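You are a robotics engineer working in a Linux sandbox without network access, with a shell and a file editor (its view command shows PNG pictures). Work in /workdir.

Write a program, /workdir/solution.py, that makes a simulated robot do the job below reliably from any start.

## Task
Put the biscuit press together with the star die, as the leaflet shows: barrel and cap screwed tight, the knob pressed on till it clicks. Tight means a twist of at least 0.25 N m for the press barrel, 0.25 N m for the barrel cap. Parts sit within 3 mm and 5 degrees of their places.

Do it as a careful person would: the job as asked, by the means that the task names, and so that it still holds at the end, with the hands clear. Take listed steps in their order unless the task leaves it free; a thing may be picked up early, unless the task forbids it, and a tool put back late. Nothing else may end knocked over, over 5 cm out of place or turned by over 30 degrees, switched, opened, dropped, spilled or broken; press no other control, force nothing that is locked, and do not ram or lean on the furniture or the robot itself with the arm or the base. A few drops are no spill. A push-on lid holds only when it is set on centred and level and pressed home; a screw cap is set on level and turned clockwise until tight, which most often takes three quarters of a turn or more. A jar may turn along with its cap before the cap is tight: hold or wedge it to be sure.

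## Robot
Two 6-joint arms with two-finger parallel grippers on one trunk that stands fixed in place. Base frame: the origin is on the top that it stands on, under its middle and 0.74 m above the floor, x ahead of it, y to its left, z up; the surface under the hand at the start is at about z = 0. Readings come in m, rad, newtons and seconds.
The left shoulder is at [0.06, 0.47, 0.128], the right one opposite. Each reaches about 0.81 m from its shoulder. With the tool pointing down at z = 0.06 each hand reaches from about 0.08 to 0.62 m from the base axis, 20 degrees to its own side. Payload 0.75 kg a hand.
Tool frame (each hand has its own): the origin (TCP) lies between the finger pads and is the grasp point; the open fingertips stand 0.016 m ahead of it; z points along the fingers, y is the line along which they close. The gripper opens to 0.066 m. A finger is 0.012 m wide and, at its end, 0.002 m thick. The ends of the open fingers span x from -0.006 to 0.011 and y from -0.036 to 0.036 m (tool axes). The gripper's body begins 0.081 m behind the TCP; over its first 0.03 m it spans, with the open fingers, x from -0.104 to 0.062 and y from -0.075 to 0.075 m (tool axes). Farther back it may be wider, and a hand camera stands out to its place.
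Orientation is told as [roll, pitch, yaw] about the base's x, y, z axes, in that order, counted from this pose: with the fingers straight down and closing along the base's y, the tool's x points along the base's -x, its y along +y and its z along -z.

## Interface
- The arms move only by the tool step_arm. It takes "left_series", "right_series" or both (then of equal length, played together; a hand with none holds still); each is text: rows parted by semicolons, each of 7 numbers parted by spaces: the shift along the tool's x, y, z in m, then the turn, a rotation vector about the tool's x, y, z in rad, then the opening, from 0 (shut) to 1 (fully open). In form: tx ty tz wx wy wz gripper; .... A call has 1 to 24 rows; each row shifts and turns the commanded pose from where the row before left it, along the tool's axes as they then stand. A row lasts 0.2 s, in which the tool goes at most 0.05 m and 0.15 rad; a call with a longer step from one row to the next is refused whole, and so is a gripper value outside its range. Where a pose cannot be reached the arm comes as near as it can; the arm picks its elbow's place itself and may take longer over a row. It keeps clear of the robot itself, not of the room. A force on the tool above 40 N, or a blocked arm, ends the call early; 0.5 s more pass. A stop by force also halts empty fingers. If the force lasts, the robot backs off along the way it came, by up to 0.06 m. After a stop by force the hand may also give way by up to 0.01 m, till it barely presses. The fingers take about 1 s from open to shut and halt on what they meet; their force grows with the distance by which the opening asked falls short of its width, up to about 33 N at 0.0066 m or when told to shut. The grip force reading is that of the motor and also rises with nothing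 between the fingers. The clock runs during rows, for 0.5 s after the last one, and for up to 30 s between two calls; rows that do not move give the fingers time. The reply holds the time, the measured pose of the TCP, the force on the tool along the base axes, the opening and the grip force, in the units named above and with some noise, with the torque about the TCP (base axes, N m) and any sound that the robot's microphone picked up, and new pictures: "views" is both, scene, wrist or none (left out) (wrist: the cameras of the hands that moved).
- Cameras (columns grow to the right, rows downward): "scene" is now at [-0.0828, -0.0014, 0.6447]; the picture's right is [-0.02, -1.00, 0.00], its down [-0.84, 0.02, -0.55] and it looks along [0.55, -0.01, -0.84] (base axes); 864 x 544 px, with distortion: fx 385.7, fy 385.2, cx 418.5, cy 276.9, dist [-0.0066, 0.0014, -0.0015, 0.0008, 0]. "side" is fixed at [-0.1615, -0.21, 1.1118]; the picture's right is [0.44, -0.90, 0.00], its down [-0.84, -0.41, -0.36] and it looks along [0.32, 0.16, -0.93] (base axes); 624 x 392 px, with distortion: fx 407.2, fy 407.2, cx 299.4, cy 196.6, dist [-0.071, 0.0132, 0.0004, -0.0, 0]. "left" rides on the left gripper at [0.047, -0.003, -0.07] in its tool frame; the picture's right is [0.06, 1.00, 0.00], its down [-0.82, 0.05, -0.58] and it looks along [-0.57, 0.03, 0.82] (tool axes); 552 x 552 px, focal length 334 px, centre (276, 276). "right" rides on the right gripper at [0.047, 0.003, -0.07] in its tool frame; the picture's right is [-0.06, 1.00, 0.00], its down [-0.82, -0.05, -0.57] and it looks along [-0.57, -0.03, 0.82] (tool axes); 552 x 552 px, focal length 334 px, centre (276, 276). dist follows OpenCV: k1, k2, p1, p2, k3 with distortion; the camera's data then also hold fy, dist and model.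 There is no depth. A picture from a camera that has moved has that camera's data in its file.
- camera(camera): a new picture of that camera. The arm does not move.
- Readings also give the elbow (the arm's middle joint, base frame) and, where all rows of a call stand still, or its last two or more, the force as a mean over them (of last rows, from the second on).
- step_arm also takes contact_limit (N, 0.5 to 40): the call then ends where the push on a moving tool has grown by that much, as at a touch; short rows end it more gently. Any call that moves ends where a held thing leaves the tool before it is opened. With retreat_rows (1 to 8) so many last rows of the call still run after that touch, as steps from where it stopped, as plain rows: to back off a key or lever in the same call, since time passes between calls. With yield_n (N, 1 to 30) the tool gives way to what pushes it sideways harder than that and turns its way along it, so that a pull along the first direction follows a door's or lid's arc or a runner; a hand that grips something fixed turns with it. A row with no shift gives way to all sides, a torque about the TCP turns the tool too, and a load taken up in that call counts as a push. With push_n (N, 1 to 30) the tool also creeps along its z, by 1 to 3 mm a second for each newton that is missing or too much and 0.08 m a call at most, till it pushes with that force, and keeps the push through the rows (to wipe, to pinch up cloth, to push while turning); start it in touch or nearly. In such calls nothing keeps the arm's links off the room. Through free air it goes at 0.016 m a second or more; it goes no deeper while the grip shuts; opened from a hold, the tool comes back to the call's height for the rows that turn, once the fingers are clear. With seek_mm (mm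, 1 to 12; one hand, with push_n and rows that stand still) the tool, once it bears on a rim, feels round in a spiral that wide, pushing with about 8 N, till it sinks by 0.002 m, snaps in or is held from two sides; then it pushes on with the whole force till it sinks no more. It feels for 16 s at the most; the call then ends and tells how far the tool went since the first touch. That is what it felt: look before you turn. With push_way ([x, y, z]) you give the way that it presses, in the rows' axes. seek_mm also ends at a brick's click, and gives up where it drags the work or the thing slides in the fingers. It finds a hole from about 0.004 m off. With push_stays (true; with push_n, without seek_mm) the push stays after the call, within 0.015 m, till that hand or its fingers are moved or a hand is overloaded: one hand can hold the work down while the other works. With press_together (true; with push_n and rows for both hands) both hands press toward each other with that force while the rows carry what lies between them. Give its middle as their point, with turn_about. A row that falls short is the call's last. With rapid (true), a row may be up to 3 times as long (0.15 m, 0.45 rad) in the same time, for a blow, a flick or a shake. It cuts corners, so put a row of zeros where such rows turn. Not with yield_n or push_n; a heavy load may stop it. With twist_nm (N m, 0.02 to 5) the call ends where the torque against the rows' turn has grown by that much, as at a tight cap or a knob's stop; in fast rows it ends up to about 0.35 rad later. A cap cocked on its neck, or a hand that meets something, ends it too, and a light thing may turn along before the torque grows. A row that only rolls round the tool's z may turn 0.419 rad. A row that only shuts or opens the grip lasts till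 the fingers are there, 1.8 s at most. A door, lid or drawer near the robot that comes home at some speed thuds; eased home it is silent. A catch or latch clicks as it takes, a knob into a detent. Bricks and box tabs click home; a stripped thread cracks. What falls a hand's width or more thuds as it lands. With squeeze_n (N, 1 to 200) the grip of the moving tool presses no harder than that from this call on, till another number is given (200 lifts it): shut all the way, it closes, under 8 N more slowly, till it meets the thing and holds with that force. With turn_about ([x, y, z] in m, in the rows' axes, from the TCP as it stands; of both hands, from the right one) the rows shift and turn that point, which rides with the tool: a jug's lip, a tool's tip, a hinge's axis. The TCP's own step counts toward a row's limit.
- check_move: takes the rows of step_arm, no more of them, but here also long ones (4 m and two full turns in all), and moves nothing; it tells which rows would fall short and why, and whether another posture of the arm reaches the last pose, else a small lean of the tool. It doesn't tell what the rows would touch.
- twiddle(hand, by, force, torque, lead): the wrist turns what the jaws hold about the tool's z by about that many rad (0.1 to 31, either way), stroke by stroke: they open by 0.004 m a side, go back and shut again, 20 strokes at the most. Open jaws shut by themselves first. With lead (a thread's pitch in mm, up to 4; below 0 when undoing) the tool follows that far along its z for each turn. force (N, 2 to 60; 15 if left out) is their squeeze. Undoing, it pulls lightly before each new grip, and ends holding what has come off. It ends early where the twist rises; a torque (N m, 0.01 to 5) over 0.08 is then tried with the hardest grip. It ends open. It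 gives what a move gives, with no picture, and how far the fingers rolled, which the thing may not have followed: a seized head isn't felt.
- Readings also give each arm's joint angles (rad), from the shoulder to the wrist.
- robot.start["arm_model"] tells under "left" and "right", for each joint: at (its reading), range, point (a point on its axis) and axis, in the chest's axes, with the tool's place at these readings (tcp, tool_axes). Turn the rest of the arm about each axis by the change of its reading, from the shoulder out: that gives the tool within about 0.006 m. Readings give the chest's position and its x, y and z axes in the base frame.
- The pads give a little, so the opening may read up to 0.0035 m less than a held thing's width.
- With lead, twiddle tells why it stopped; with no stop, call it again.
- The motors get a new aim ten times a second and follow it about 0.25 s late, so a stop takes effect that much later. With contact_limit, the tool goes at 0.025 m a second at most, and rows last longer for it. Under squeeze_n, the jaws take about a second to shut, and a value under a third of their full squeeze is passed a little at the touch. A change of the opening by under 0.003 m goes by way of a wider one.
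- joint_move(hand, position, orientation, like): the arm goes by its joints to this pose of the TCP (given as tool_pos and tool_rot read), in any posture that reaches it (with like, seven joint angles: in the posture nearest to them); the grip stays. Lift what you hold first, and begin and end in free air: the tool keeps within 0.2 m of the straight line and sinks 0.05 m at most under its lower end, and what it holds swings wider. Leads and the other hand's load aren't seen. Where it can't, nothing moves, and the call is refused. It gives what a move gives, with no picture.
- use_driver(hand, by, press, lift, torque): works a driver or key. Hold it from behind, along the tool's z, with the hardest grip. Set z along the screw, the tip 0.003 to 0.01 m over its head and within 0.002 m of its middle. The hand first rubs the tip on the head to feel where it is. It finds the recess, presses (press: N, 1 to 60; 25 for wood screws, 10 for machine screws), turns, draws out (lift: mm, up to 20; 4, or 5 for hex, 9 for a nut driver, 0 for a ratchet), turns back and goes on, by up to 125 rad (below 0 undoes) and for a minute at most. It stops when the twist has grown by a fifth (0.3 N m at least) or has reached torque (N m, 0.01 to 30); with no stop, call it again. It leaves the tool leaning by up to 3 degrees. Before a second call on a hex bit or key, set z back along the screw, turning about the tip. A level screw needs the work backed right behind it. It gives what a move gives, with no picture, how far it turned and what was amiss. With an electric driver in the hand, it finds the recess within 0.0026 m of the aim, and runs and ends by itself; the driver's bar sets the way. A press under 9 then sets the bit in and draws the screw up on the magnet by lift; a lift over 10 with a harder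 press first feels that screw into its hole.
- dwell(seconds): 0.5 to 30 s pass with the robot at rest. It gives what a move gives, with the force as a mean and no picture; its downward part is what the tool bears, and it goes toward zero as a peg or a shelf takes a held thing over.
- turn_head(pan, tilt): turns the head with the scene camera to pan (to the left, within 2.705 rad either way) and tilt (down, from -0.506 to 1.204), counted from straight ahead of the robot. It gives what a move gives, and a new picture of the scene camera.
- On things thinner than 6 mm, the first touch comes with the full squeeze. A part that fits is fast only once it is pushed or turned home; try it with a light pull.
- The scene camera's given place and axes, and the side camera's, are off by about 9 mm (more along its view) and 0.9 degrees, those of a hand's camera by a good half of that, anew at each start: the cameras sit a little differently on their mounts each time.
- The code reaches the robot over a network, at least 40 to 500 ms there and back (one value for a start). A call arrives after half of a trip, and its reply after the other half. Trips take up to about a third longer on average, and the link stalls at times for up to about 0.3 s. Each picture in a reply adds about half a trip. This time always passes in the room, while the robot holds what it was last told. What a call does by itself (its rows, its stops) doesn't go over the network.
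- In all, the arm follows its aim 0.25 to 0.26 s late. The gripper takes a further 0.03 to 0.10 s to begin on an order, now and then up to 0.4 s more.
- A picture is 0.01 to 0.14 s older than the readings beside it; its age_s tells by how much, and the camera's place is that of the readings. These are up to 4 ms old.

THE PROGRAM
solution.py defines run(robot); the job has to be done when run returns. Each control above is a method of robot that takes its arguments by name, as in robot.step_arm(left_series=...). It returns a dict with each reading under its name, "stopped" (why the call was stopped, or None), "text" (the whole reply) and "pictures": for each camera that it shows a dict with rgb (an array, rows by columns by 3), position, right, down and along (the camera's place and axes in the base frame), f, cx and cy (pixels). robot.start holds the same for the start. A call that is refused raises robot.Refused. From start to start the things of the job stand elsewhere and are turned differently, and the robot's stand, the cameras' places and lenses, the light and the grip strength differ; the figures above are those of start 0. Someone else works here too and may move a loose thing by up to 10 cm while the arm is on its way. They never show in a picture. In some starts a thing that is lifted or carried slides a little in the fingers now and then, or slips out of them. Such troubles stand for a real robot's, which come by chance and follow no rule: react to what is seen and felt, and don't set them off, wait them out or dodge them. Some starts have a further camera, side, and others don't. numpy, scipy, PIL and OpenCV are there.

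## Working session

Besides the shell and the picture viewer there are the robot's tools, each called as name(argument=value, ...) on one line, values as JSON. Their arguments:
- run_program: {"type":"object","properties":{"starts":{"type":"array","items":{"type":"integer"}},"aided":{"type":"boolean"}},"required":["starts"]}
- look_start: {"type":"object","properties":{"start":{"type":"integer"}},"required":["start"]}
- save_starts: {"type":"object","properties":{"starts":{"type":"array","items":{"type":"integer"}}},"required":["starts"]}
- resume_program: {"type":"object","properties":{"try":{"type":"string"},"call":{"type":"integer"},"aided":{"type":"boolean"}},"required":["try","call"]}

Start 0 reads:
t: 0.0
left_tool_pos: [0.3426, 0.4929, 0.2378]
left_tool_rot: [0.002, 0.007, 0.0]
left_wrist_force: [-0.7, -0.1, 1.0]
left_wrist_torque: [0.0, 0.0, 0.03]
left_width: 0.066
left_gripper_force: 0.0
left_joint angles: [-0.079, -0.246, 0.0, 1.803, -0.002, 1.592, -0.08]
left_elbow: [0.0463, 0.4706, 0.4321]
right_tool_pos: [0.3959, -0.4696, 0.2046]
right_tool_rot: [-0.002, 0.009, 0.005]
right_wrist_force: [-0.9, 0.3, 0.4]
right_wrist_torque: [0.0, 0.03, 0.01]
right_width: 0.0664
right_gripper_force: 0.0
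right_joint angles: [0.002, -0.068, 0.0, 1.73, -0.002, 1.491, -0.003]
right_elbow: [0.0969, -0.4681, 0.4306]
chest position: [0.0, -0.0, 0.1281]
chest axes: [[1.0, 0.0, 0.0], [0.0, 1.0, 0.0], [0.0, 0.0, 1.0]]
head pan, tilt: [-0.019, 0.991]
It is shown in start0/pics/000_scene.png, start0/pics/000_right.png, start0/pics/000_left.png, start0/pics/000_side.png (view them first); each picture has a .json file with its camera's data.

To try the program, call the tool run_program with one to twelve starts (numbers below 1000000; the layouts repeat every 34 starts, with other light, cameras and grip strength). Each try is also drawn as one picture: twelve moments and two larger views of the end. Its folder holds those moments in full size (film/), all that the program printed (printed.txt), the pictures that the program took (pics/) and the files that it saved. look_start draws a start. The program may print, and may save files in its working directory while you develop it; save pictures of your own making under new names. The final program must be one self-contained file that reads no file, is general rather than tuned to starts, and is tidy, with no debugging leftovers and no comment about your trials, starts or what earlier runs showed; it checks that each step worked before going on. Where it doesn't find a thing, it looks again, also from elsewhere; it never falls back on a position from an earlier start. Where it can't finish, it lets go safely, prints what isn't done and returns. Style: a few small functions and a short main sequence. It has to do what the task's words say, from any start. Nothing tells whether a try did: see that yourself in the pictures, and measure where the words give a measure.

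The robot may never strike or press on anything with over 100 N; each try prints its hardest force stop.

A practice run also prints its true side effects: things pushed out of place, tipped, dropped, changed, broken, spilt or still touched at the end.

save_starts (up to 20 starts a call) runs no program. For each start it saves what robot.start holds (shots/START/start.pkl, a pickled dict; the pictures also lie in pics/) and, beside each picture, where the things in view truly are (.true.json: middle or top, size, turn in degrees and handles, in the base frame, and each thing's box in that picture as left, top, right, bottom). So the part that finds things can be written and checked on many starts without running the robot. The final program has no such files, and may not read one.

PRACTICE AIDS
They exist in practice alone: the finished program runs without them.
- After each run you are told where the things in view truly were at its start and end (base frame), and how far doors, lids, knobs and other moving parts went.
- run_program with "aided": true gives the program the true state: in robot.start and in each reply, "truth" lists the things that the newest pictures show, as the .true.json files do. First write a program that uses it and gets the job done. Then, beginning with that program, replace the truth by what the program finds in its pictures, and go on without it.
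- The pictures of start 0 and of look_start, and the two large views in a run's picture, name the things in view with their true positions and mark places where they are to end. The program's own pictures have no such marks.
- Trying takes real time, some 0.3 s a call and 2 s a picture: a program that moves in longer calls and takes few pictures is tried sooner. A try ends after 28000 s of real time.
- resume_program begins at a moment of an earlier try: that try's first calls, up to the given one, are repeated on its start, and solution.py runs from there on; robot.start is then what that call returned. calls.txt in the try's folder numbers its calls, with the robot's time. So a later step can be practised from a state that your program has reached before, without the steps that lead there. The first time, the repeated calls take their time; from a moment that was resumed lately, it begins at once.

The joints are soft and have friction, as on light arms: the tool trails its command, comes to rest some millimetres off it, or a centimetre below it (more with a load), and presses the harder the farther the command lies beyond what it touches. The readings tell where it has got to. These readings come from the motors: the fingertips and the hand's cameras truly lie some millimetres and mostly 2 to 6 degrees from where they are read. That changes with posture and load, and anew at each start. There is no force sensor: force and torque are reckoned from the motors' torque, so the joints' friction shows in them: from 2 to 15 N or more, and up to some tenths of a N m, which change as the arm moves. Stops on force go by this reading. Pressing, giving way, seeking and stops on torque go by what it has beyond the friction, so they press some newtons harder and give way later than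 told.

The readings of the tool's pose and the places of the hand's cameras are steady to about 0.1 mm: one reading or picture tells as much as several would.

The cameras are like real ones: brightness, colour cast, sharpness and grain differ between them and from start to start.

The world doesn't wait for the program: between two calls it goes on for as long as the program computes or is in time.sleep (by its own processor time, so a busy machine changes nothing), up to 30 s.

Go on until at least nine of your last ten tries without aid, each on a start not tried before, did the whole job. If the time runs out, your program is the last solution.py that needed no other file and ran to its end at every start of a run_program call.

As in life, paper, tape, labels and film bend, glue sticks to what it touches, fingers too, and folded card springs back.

```bash
cd /workdir; ls -laR . | head -50; cat start0/pics/*.json; nproc; free -g; python3 -c "import cv2, scipy, numpy; print(cv2.__version__, scipy.__version__, numpy.__version__)"
```

```text
.:
total 16
drwxr-xr-x  4 agent agent 4096 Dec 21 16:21 .
drwxr-xr-x 22 root  root  4096 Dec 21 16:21 ..
drwxr-xr-x  2 agent agent 4096 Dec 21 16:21 pics
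drwxr-xr-x  3 agent agent 4096 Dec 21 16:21 start0

./pics:
total 8
drwxr-xr-x 2 agent agent 4096 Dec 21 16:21 .
drwxr-xr-x 4 agent agent 4096 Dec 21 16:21 ..

./start0:
total 12
drwxr-xr-x 3 agent agent 4096 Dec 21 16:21 .
drwxr-xr-x 4 agent agent 4096 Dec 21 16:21 ..
drwxr-xr-x 2 agent agent 4096 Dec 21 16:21 pics

./start0/pics:
total 1500
drwxr-xr-x 2 agent agent   4096 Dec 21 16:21 .
drwxr-xr-x 3 agent agent   4096 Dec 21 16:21 ..
-rw-r--r-- 1 agent agent    197 Jan  1  1970 000_left.json
-rw-r--r-- 1 agent agent 297625 Jan  1  1970 000_left.png
-rw-r--r-- 1 agent agent    200 Jan  1  1970 000_right.json
-rw-r--r-- 1 agent agent 295641 Jan  1  1970 000_right.png
-rw-r--r-- 1 agent agent    279 Jan  1  1970 000_scene.json
-rw-r--r-- 1 agent agent 557078 Jan  1  1970 000_scene.png
-rw-r--r-- 1 agent agent    273 Jan  1  1970 000_side.json
-rw-r--r-- 1 agent agent 349515 Jan  1  1970 000_side.png
{"position": [0.2956, 0.4899, 0.3084], "right": [-0.0605, 0.9981, 0.0022], "down": [0.8205, 0.0485, 0.5697], "along": [0.5684, 0.0362, -0.8219], "f": 333.5, "cx": 276.0, "cy": 276.0, "age_s": 0.05}{"position": [0.3489, -0.4662, 0.2742], "right": [0.0539, 0.9986, -0.0021], "down": [0.8218, -0.0431, 0.5681], "along": [0.5672, -0.0324, -0.823], "f": 333.5, "cx": 276.0, "cy": 276.0, "age_s": 0.043}{"position": [-0.0828, -0.0014, 0.6447], "right": [-0.0191, -0.9998, 0.0], "down": [-0.8366, 0.016, -0.5475], "along": [0.5474, -0.0105, -0.8368], "f": 385.7, "cx": 418.5, "cy": 276.9, "fy": 385.2, "dist": [-0.0066, 0.0014, -0.0015, 0.0008, 0], "model": "radial", "age_s": 0.038}{"position": [-0.1615, -0.21, 1.1118], "right": [0.4416, -0.8972, 0.0], "down": [-0.8375, -0.4122, -0.3587], "along": [0.3218, 0.1584, -0.9334], "f": 407.2, "cx": 299.4, "cy": 196.6, "fy": 407.2, "dist": [-0.071,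 0.0132, 0.0004, -0.0, 0], "model": "radial", "age_s": 0.111}2
               total        used        free      shared  buff/cache   available
Mem:               3           0           3           0           0           3
Swap:              0           0           0
4.12.0 1.16.1 2.3.5
```

View /workdir/start0/pics/000_scene.png

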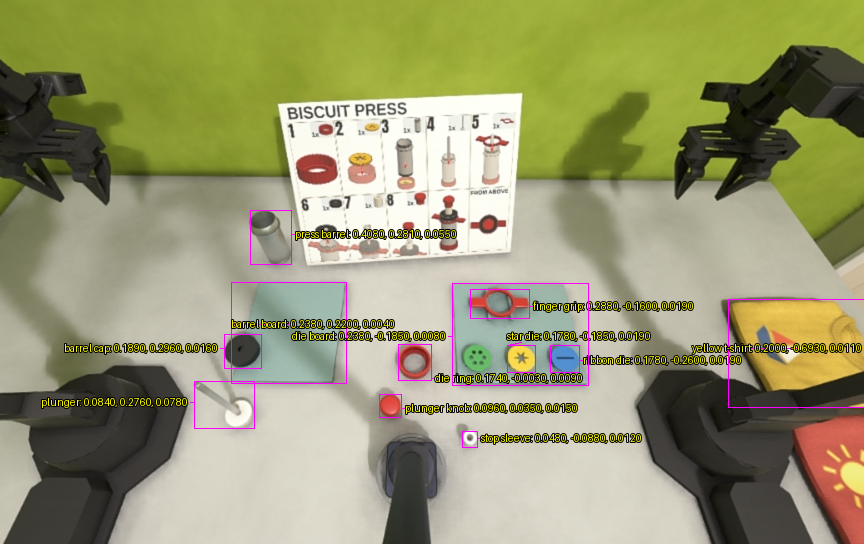

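View /workdir/start0/pics/000_right.png

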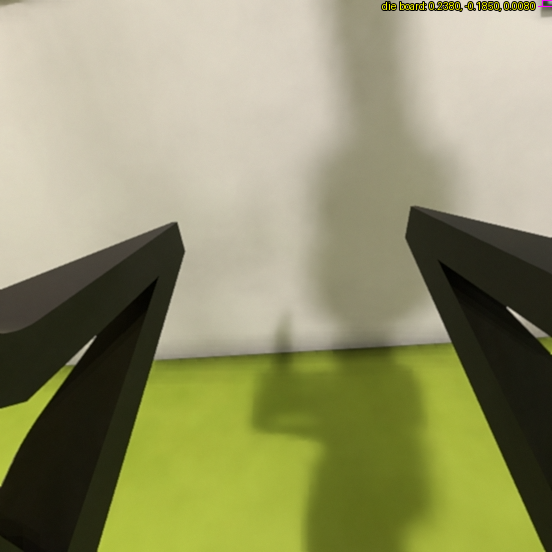

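View /workdir/start0/pics/000_left.png

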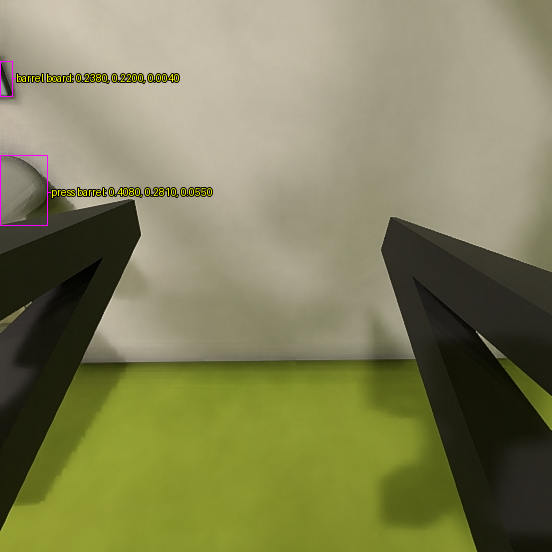

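View /workdir/start0/pics/000_side.png

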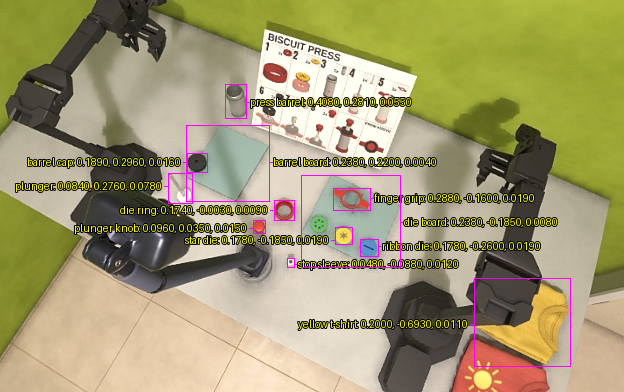

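save_starts(starts=[0,1,2,3,4,5,6,7,8,9,10,11,12,13,14,15,16,17,18,19])

```text
shots/0: start.pkl, pics/000_scene.true.json, pics/000_right.true.json, pics/000_left.true.json, pics/000_side.true.json
shots/1: start.pkl, pics/000_scene.true.json, pics/000_right.true.json, pics/000_left.true.json, pics/000_side.true.json
shots/2: start.pkl, pics/000_scene.true.json, pics/000_right.true.json, pics/000_left.true.json, pics/000_side.true.json
shots/3: start.pkl, pics/000_scene.true.json, pics/000_right.true.json, pics/000_left.true.json, pics/000_side.true.json
shots/4: start.pkl, pics/000_scene.true.json, pics/000_right.true.json, pics/000_left.true.json, pics/000_side.true.json
shots/5: start.pkl, pics/000_scene.true.json, pics/000_right.true.json, pics/000_left.true.json, pics/000_side.true.json
shots/6: start.pkl, pics/000_scene.true.json, pics/000_right.true.json, pics/000_left.true.json, pics/000_side.true.json
shots/7: start.pkl, pics/000_scene.true.json, pics/000_right.true.json, pics/000_left.true.json, pics/000_side.true.json
shots/8: start.pkl, pics/000_scene.true.json, pics/000_right.true.json, pics/000_left.true.json, pics/000_side.true.json
shots/9: start.pkl, pics/000_scene.true.json, pics/000_right.true.json, pics/000_left.true.json, pics/000_side.true.json
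shots/10: start.pkl, pics/000_scene.true.json, pics/000_right.true.json, pics/000_left.true.json, pics/000_side.true.json
shots/11: start.pkl, pics/000_scene.true.json, pics/000_right.true.json, pics/000_left.true.json, pics/000_side.true.json
shots/12: start.pkl, pics/000_scene.true.json, pics/000_right.true.json, pics/000_left.true.json, pics/000_side.true.json
shots/13: start.pkl, pics/000_scene.true.json, pics/000_right.true.json, pics/000_left.true.json, pics/000_side.true.json
shots/14: start.pkl, pics/000_scene.true.json, pics/000_right.true.json, pics/000_left.true.json, pics/000_side.true.json
shots/15: start.pkl, pics/000_scene.true.json, pics/000_right.true.json, pics/000_left.true.json, pics/000_side.true.json
shots/16: start.pkl, pics/000_scene.true.json, pics/000_right.true.json, pics/000_left.true.json, pics/000_side.true.json
shots/17: start.pkl, pics/000_scene.true.json, pics/000_right.true.json, pics/000_left.true.json, pics/000_side.true.json
shots/18: start.pkl, pics/000_scene.true.json, pics/000_right.true.json, pics/000_left.true.json, pics/000_side.true.json
shots/19: start.pkl, pics/000_scene.true.json, pics/000_right.true.json, pics/000_left.true.json, pics/000_side.true.json
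```

```bash
cd /workdir; ls shots/0 shots/0/pics; cat shots/0/pics/000_scene.true.json; echo; python3 -c "
import pickle
d=pickle.load(open('shots/0/start.pkl','rb'))
for k,v in d.items():
    if k=='pictures':
        for c,p in v.items(): print(c,{a:(b if a!='rgb' else b.shape) for a,b in p.items()})
    else: print(k,':',v)
"
```

```text
shots/0:
pics
start.pkl

shots/0/pics:
000_left.json
000_left.png
000_left.true.json
000_right.json
000_right.png
000_right.true.json
000_scene.json
000_scene.png
000_scene.true.json
000_side.json
000_side.png
000_side.true.json
{"time_s": 0.0, "things": [{"name": "die ring", "centre": [0.174, -0.003, 0.009], "size": [0.057, 0.057, 0.018], "yaw": 113.0, "tilt": 0, "foot_top_z": [0.0, 0.018], "box": [398, 344, 431, 380]}, {"name": "star die", "centre": [0.178, -0.185, 0.019], "size": [0.048, 0.048, 0.005], "yaw": 90.0, "tilt": 0, "foot_top_z": [0.016, 0.021], "box": [507, 345, 535, 372]}, {"name": "plunger", "centre": [0.084, 0.276, 0.078], "size": [0.041, 0.041, 0.155], "yaw": -90.0, "tilt": 0, "foot_top_z": [0.0, 0.155], "box": [194, 381, 254, 428]}, {"name": "finger grip", "centre": [0.288, -0.16, 0.019], "size": [0.108, 0.06, 0.006], "yaw": -90.0, "tilt": 0, "foot_top_z": [0.016, 0.022], "box": [470, 289, 529, 318]}, {"name": "stop sleeve", "centre": [0.048, -0.088, 0.012], "size": [0.02, 0.02, 0.024], "yaw": -167.0, "tilt": 0, "foot_top_z": [0.0, 0.024], "box": [462, 431, 477, 447]}, {"name": "press barrel", "centre": [0.408, 0.281, 0.055], "size": [0.055, 0.055, 0.11], "yaw": 87.0, "tilt": 0, "foot_top_z": [0.0, 0.11], "box": [250, 210, 291, 264]}, {"name": "barrel cap", "centre": [0.189, 0.296, 0.016], "size": [0.056, 0.056, 0.016], "yaw": -111.0, "tilt": 0, "foot_top_z": [0.008, 0.024], "box": [224, 334, 261, 368]}, {"name":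 "plunger knob", "centre": [0.096, 0.035, 0.015], "size": [0.034, 0.034, 0.029], "yaw": 46.0, "tilt": 0, "foot_top_z": [0.0, 0.029], "box": [379, 394, 401, 417]}, {"name": "ribbon die", "centre": [0.178, -0.26, 0.019], "size": [0.048, 0.048, 0.005], "yaw": 90.0, "tilt": 0, "foot_top_z": [0.016, 0.021], "box": [550, 345, 579, 372]}, {"name": "yellow t-shirt", "centre": [0.2, -0.693, 0.011], "corners": [[0.11, -0.596, 0.005], [0.102, -0.796, 0.002], [0.293, -0.793, 0.019], [0.288, -0.598, 0.018]], "top_z": 0.033, "box": [728, 299, 867, 407]}, {"name": "barrel board", "centre": [0.238, 0.22, 0.004], "size": [0.17, 0.2, 0.008], "yaw": -90.0, "tilt": 0, "foot_top_z": [0.0, 0.008], "box": [231, 282, 346, 383]}, {"name": "die board", "centre": [0.238, -0.185, 0.008], "size": [0.22, 0.2, 0.016], "yaw": -90.0, "tilt": 0, "foot_top_z": [0.0, 0.016], "box": [452, 283, 588, 385]}]}
stopped : None
text : t: 0.0
left_tool_pos: [0.3426, 0.4929, 0.2378]
left_tool_rot: [0.002, 0.007, 0.0]
left_wrist_force: [-0.7, -0.1, 1.0]
left_wrist_torque: [0.0, 0.0, 0.03]
left_width: 0.066
left_gripper_force: 0.0
left_joint angles: [-0.079, -0.246, 0.0, 1.803, -0.002, 1.592, -0.08]
left_elbow: [0.0463, 0.4706, 0.4321]
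right_tool_pos: [0.3959, -0.4696, 0.2046]
right_tool_rot: [-0.002, 0.009, 0.005]
right_wrist_force: [-0.9, 0.3, 0.4]
right_wrist_torque: [0.0, 0.03, 0.01]
right_width: 0.0664
right_gripper_force: 0.0
right_joint angles: [0.002, -0.068, 0.0, 1.73, -0.002, 1.491, -0.003]
right_elbow: [0.0969, -0.4681, 0.4306]
chest position: [0.0, -0.0, 0.1281]
chest axes: [[1.0, 0.0, 0.0], [0.0, 1.0, 0.0], [0.0, 0.0, 1.0]]
head pan, tilt: [-0.019, 0.991]
t : 0.0
left_tool_pos : [0.3426, 0.4929, 0.2378]
left_tool_rot : [0.002, 0.007, 0.0]
left_wrist_force : [-0.7, -0.1, 1.0]
left_wrist_torque : [0.0, 0.0, 0.03]
left_width : 0.066
left_gripper_force : 0.0
left_joint angles : [-0.079, -0.246, 0.0, 1.803, -0.002, 1.592, -0.08]
left_elbow : [0.0463, 0.4706, 0.4321]
right_tool_pos : [0.3959, -0.4696, 0.2046]
right_tool_rot : [-0.002, 0.009, 0.005]
right_wrist_force : [-0.9, 0.3, 0.4]
right_wrist_torque : [0.0, 0.03, 0.01]
right_width : 0.0664
right_gripper_force : 0.0
right_joint angles : [0.002, -0.068, 0.0, 1.73, -0.002, 1.491, -0.003]
right_elbow : [0.0969, -0.4681, 0.4306]
chest position : [0.0, -0.0, 0.1281]
chest axes : [[1.0, 0.0, 0.0], [0.0, 1.0, 0.0], [0.0, 0.0, 1.0]]
head pan, tilt : [-0.019, 0.991]
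scene {'position': array([-0.0828, -0.0014,  0.6447]), 'right': array([-0.0191, -0.9998,  0.    ]), 'down': array([-0.8366,  0.016 , -0.5475]), 'along': array([ 0.5474, -0.0105, -0.8368]), 'f': 385.7, 'cx': 418.5, 'cy': 276.9, 'fy': 385.2, 'dist': array([-0.0066,  0.0014, -0.0015,  0.0008,  0.    ]), 'model': 'radial', 'age_s': 0.038, 'rgb': (544, 864, 3)}
right {'position': array([ 0.3489, -0.4662,  0.2742]), 'right': array([ 0.0539,  0.9986, -0.0021]), 'down': array([ 0.8218, -0.0431,  0.5681]), 'along': array([ 0.5672, -0.0324, -0.823 ]), 'f': 333.5, 'cx': 276.0, 'cy': 276.0, 'age_s': 0.043, 'rgb': (552, 552, 3)}
left {'position': array([0.2956, 0.4899, 0.3084]), 'right': array([-0.0605,  0.9981,  0.0022]), 'down': array([0.8205, 0.0485, 0.5697]), 'along': array([ 0.5684,  0.0362, -0.8219]), 'f': 333.5, 'cx': 276.0, 'cy': 276.0, 'age_s': 0.05, 'rgb': (552, 552, 3)}
side {'position': array([-0.1615, -0.21  ,  1.1118]), 'right': array([ 0.4416, -0.8972,  0.    ]), 'down': array([-0.8375, -0.4122, -0.3587]), 'along': array([ 0.3218,  0.1584, -0.9334]), 'f': 407.2, 'cx': 299.4, 'cy': 196.6, 'fy': 407.2, 'dist': array([-0.071 ,  0.0132,  0.0004, -0.    ,  0.    ]), 'model': 'radial', 'age_s': 0.111, 'rgb': (392, 624, 3)}
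arm_model : {'left': {'at': [-0.07906, -0.24557, 0.0, 1.80258, -0.00262, 1.59226, -0.08029], 'range': [[-3.05433, 3.05433], [-1.81514, 1.22173], [0.0, 0.0], [0.03491, 3.10669], [-3.05433, 3.05433], [-1.8326, 2.19911], [-3.05433, 3.05433]], 'point': [[0.06, 0.47, -0.048], [0.06, 0.47, 0.0], [0.06, 0.47, 0.0], [0.0449, 0.4688, 0.3055], [0.2442, 0.4846, 0.3083], [0.3439, 0.4925, 0.3097], [0.3431, 0.4927, 0.2049]], 'axis': [[0.0, 0.0, -1.0], [-0.0791, 0.9969, 0.0], [0.0, 0.0, 0.0], [-0.0791, 0.9969, 0.0], [-0.9968, -0.079, -0.0139], [-0.0791, 0.9969, 0.0026], [0.0078, -0.002, 1.0]], 'slides': [False, False, False, False, False, False, False], 'tcp': [0.3424, 0.4929, 0.1099], 'tool_axes': [[-1.0, 0.0002, 0.007], [0.0003, 1.0, 0.002], [-0.007, 0.002, -1.0]]}, 'right': {'at': [0.00157, -0.06824, 0.0, 1.7291, -0.0014, 1.49051, -0.00384], 'range': [[-3.05433, 3.05433], [-1.81514, 1.22173], [0.0, 0.0], [0.03491, 3.10669], [-3.05433, 3.05433], [-1.8326, 2.19911], [-3.05433, 3.05433]], 'point': [[0.06, -0.47, -0.048], [0.06, -0.47, 0.0], [0.06, -0.47, 0.0], [0.0989, -0.4699, 0.3034], [0.2981, -0.4696, 0.2854], [0.3977, -0.4695, 0.2765], [0.3967, -0.4696, 0.1717]], 'axis': [[0.0, 0.0, 1.0], [-0.0016, 1.0, 0.0], [0.0, 0.0, 0.0], [-0.0016, 1.0, 0.0], [0.996, 0.0016, -0.0898], [-0.0018, 1.0, -0.0014], [-0.0096, -0.0014, -1.0]], 'slides': [False, False, False, False, False, False, False], 'tcp': [0.3959, -0.4697, 0.0767], 'tool_axes': [[-0.9999, -0.0049, 0.0088], [-0.0049, 1.0, -0.0014], [-0.0088, -0.0014, -1.0]]}}
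```

View /workdir/shots/0/pics/000_scene.png

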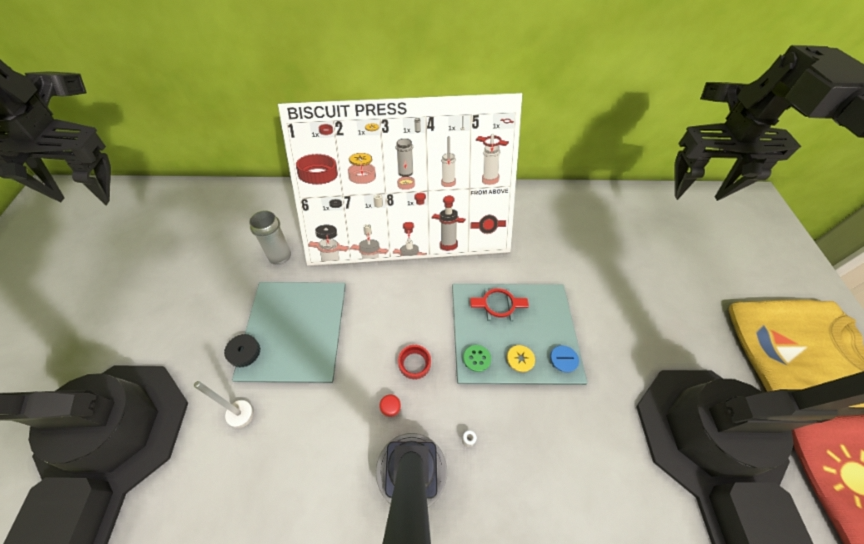

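```bash
cd /workdir; mkdir -p v; python3 -c "
import cv2
im=cv2.imread('shots/0/pics/000_scene.png')
cv2.imwrite('v/a.png',cv2.resize(im[90:270,275:530],None,fx=5,fy=5,interpolation=cv2.INTER_CUBIC))
import numpy as np
ims=[cv2.imread(f'shots/{i}/pics/000_scene.png') for i in range(20)]
print([i.shape for i in ims])
for k in range(0,20,4):
    a=[cv2.resize(i,(864,544)) for i in ims[k:k+4]]
    cv2.imwrite(f'v/m{k}.png',np.vstack([np.hstack(a[:2]),np.hstack(a[2:])]))
"
python3 - <<'E'
import json,glob
for i in range(20):
    T={}
    for f in glob.glob(f'/workdir/shots/{i}/pics/*.true.json'):
        for t in json.load(open(f))['things']: T[t['name']]=t
    print(i, len(glob.glob(f'/workdir/shots/{i}/pics/*.true.json')))
    for n,t in T.items():
        print('   ',n,t['centre'],t.get('size'),t.get('yaw'),t.get('tilt'),t.get('foot_top_z'))
    if i>3: break
E
```

```text
[(544, 864, 3), (544, 864, 3), (544, 864, 3), (544, 864, 3), (544, 864, 3), (544, 864, 3), (544, 864, 3), (544, 864, 3), (544, 864, 3), (544, 864, 3), (544, 864, 3), (544, 864, 3), (544, 864, 3), (544, 864, 3), (544, 864, 3), (544, 864, 3), (544, 864, 3), (544, 864, 3), (544, 864, 3), (544, 864, 3)]
0 4
    die ring [0.174, -0.003, 0.009] [0.057, 0.057, 0.018] 113.0 0 [0.0, 0.018]
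    star die [0.178, -0.185, 0.019] [0.048, 0.048, 0.005] 90.0 0 [0.016, 0.021]
    plunger [0.084, 0.276, 0.078] [0.041, 0.041, 0.155] -90.0 0 [0.0, 0.155]
    finger grip [0.288, -0.16, 0.019] [0.108, 0.06, 0.006] -90.0 0 [0.016, 0.022]
    stop sleeve [0.048, -0.088, 0.012] [0.02, 0.02, 0.024] -167.0 0 [0.0, 0.024]
    press barrel [0.408, 0.281, 0.055] [0.055, 0.055, 0.11] 87.0 0 [0.0, 0.11]
    barrel cap [0.189, 0.296, 0.016] [0.056, 0.056, 0.016] -111.0 0 [0.008, 0.024]
    plunger knob [0.096, 0.035, 0.015] [0.034, 0.034, 0.029] 46.0 0 [0.0, 0.029]
    ribbon die [0.178, -0.26, 0.019] [0.048, 0.048, 0.005] 90.0 0 [0.016, 0.021]
    yellow t-shirt [0.2, -0.693, 0.011] None None None None
    barrel board [0.238, 0.22, 0.004] [0.17, 0.2, 0.008] -90.0 0 [0.0, 0.008]
    die board [0.238, -0.185, 0.008] [0.22, 0.2, 0.016] -90.0 0 [0.0, 0.016]
1 4
    die ring [0.219, -0.052, 0.009] [0.057, 0.057, 0.018] 73.0 0 [0.0, 0.018]
    star die [0.278, -0.285, 0.019] [0.048, 0.048, 0.005] 90.0 0 [0.016, 0.021]
    plunger [0.371, -0.011, 0.078] [0.041, 0.041, 0.155] 71.0 0 [0.0, 0.155]
    finger grip [0.388, -0.26, 0.019] [0.108, 0.06, 0.006] -90.0 0 [0.016, 0.022]
    stop sleeve [0.22, -0.303, 0.012] [0.02, 0.02, 0.024] 30.0 0 [0.0, 0.024]
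    press barrel [0.22, 0.07, 0.055] [0.055, 0.055, 0.11] 141.0 0 [0.0, 0.11]
    barrel cap [0.329, 0.266, 0.008] [0.056, 0.056, 0.016] 156.0 0 [0.0, 0.016]
    plunger knob [0.398, -0.112, 0.015] [0.034, 0.034, 0.029] -118.0 0 [0.0, 0.029]
    barrel board [0.351, 0.127, 0.004] [0.17, 0.2, 0.008] -92.0 0 [0.0, 0.008]
    flower die [0.278, -0.21, 0.019] [0.048, 0.048, 0.005] 90.0 0 [0.016, 0.021]
    die board [0.338, -0.285, 0.008] [0.22, 0.2, 0.016] -90.0 0 [0.0, 0.016]
    ribbon die [0.278, -0.36, 0.019] [0.048, 0.048, 0.005] 90.0 0 [0.016, 0.021]
    press leaflet [0.603, -0.026, 0.133] [0.42, 0.193, 0.265] -89.0 0 [0.0, 0.265]
2 4
    die ring [0.169, -0.039, 0.009] [0.057, 0.057, 0.018] -7.0 0 [0.0, 0.018]
    star die [0.178, -0.235, 0.019] [0.048, 0.048, 0.005] 90.0 0 [0.016, 0.021]
    plunger [0.158, 0.049, 0.078] [0.041, 0.041, 0.155] 37.0 0 [0.0, 0.155]
    finger grip [0.288, -0.21, 0.019] [0.108, 0.06, 0.006] -90.0 0 [0.016, 0.022]
    stop sleeve [0.285, -0.028, 0.012] [0.02, 0.02, 0.024] -82.0 0 [0.0, 0.024]
    press barrel [0.218, 0.332, 0.055] [0.055, 0.055, 0.11] -121.0 0 [0.0, 0.11]
    barrel cap [0.141, 0.24, 0.014] [0.056, 0.056, 0.016] 37.0 13 [-0.002, 0.03]
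    plunger knob [0.124, 0.147, 0.015] [0.034, 0.034, 0.029] -49.0 0 [0.0, 0.029]
    press leaflet [0.467, -0.011, 0.133] [0.42, 0.193, 0.265] -93.0 0 [0.0, 0.265]
    flower die [0.178, -0.16, 0.019] [0.048, 0.048, 0.005] 90.0 0 [0.016, 0.021]
    die board [0.238, -0.235, 0.008] [0.22, 0.2, 0.016] -90.0 0 [0.0, 0.016]
    barrel board [0.238, 0.17, 0.004] [0.17, 0.2, 0.008] -90.0 0 [0.0, 0.008]
    ribbon die [0.178, -0.31, 0.019] [0.048, 0.048, 0.005] 90.0 0 [0.016, 0.021]
3 4
    die ring [0.154, 0.015, 0.009] [0.057, 0.057, 0.018] -53.0 0 [0.0, 0.018]
    star die [0.128, -0.235, 0.019] [0.048, 0.048, 0.005] 90.0 0 [0.016, 0.021]
    plunger [0.122, 0.11, 0.086] [0.041, 0.041, 0.155] 143.0 0 [0.008, 0.163]
    finger grip [0.238, -0.21, 0.019] [0.108, 0.06, 0.006] -90.0 0 [0.016, 0.022]
    stop sleeve [0.273, -0.095, 0.012] [0.02, 0.02, 0.024] -178.0 0 [0.0, 0.024]
    press barrel [-0.001, 0.125, 0.055] [0.055, 0.055, 0.11] -96.0 0 [0.0, 0.11]
    barrel cap [0.267, -0.029, 0.008] [0.056, 0.056, 0.016] -16.0 0 [0.0, 0.016]
    plunger knob [0.065, -0.066, 0.015] [0.034, 0.034, 0.029] 162.0 0 [0.0, 0.029]
    press leaflet [0.431, 0.054, 0.133] [0.42, 0.193, 0.265] -87.0 0 [0.0, 0.265]
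    barrel board [0.188, 0.17, 0.004] [0.17, 0.2, 0.008] -90.0 0 [0.0, 0.008]
    flower die [0.128, -0.16, 0.019] [0.048, 0.048, 0.005] 90.0 0 [0.016, 0.021]
    die board [0.188, -0.235, 0.008] [0.22, 0.2, 0.016] -90.0 0 [0.0, 0.016]
    ribbon die [0.128, -0.31, 0.019] [0.048, 0.048, 0.005] 90.0 0 [0.016, 0.021]
4 4
    die ring [0.233, -0.056, 0.009] [0.057, 0.057, 0.018] 98.0 0 [0.0, 0.018]
    star die [0.228, -0.235, 0.019] [0.048, 0.048, 0.005] 90.0 0 [0.016, 0.021]
    plunger [0.213, 0.02, 0.078] [0.041, 0.041, 0.155] -19.0 0 [0.0, 0.155]
    finger grip [0.338, -0.21, 0.019] [0.108, 0.06, 0.006] -90.0 0 [0.016, 0.022]
    stop sleeve [0.083, -0.186, 0.012] [0.02, 0.02, 0.024] 54.0 0 [0.0, 0.024]
    press barrel [0.316, 0.093, 0.063] [0.055, 0.055, 0.11] -60.0 0 [0.008, 0.118]
    barrel cap [0.183, 0.192, 0.015] [0.056, 0.056, 0.016] -81.0 15 [-0.001, 0.031]
    plunger knob [0.28, 0.308, 0.015] [0.034, 0.034, 0.029] -44.0 0 [0.0, 0.029]
    barrel board [0.288, 0.17, 0.004] [0.17, 0.2, 0.008] -90.0 0 [0.0, 0.008]
    die board [0.288, -0.235, 0.008] [0.22, 0.2, 0.016] -90.0 0 [0.0, 0.016]
    flower die [0.228, -0.16, 0.019] [0.048, 0.048, 0.005] 90.0 0 [0.016, 0.021]
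    press leaflet [0.526, -0.024, 0.133] [0.42, 0.193, 0.265] -87.0 0 [0.0, 0.265]
    ribbon die [0.228, -0.31, 0.019] [0.048, 0.048, 0.005] 90.0 0 [0.016, 0.021]
```

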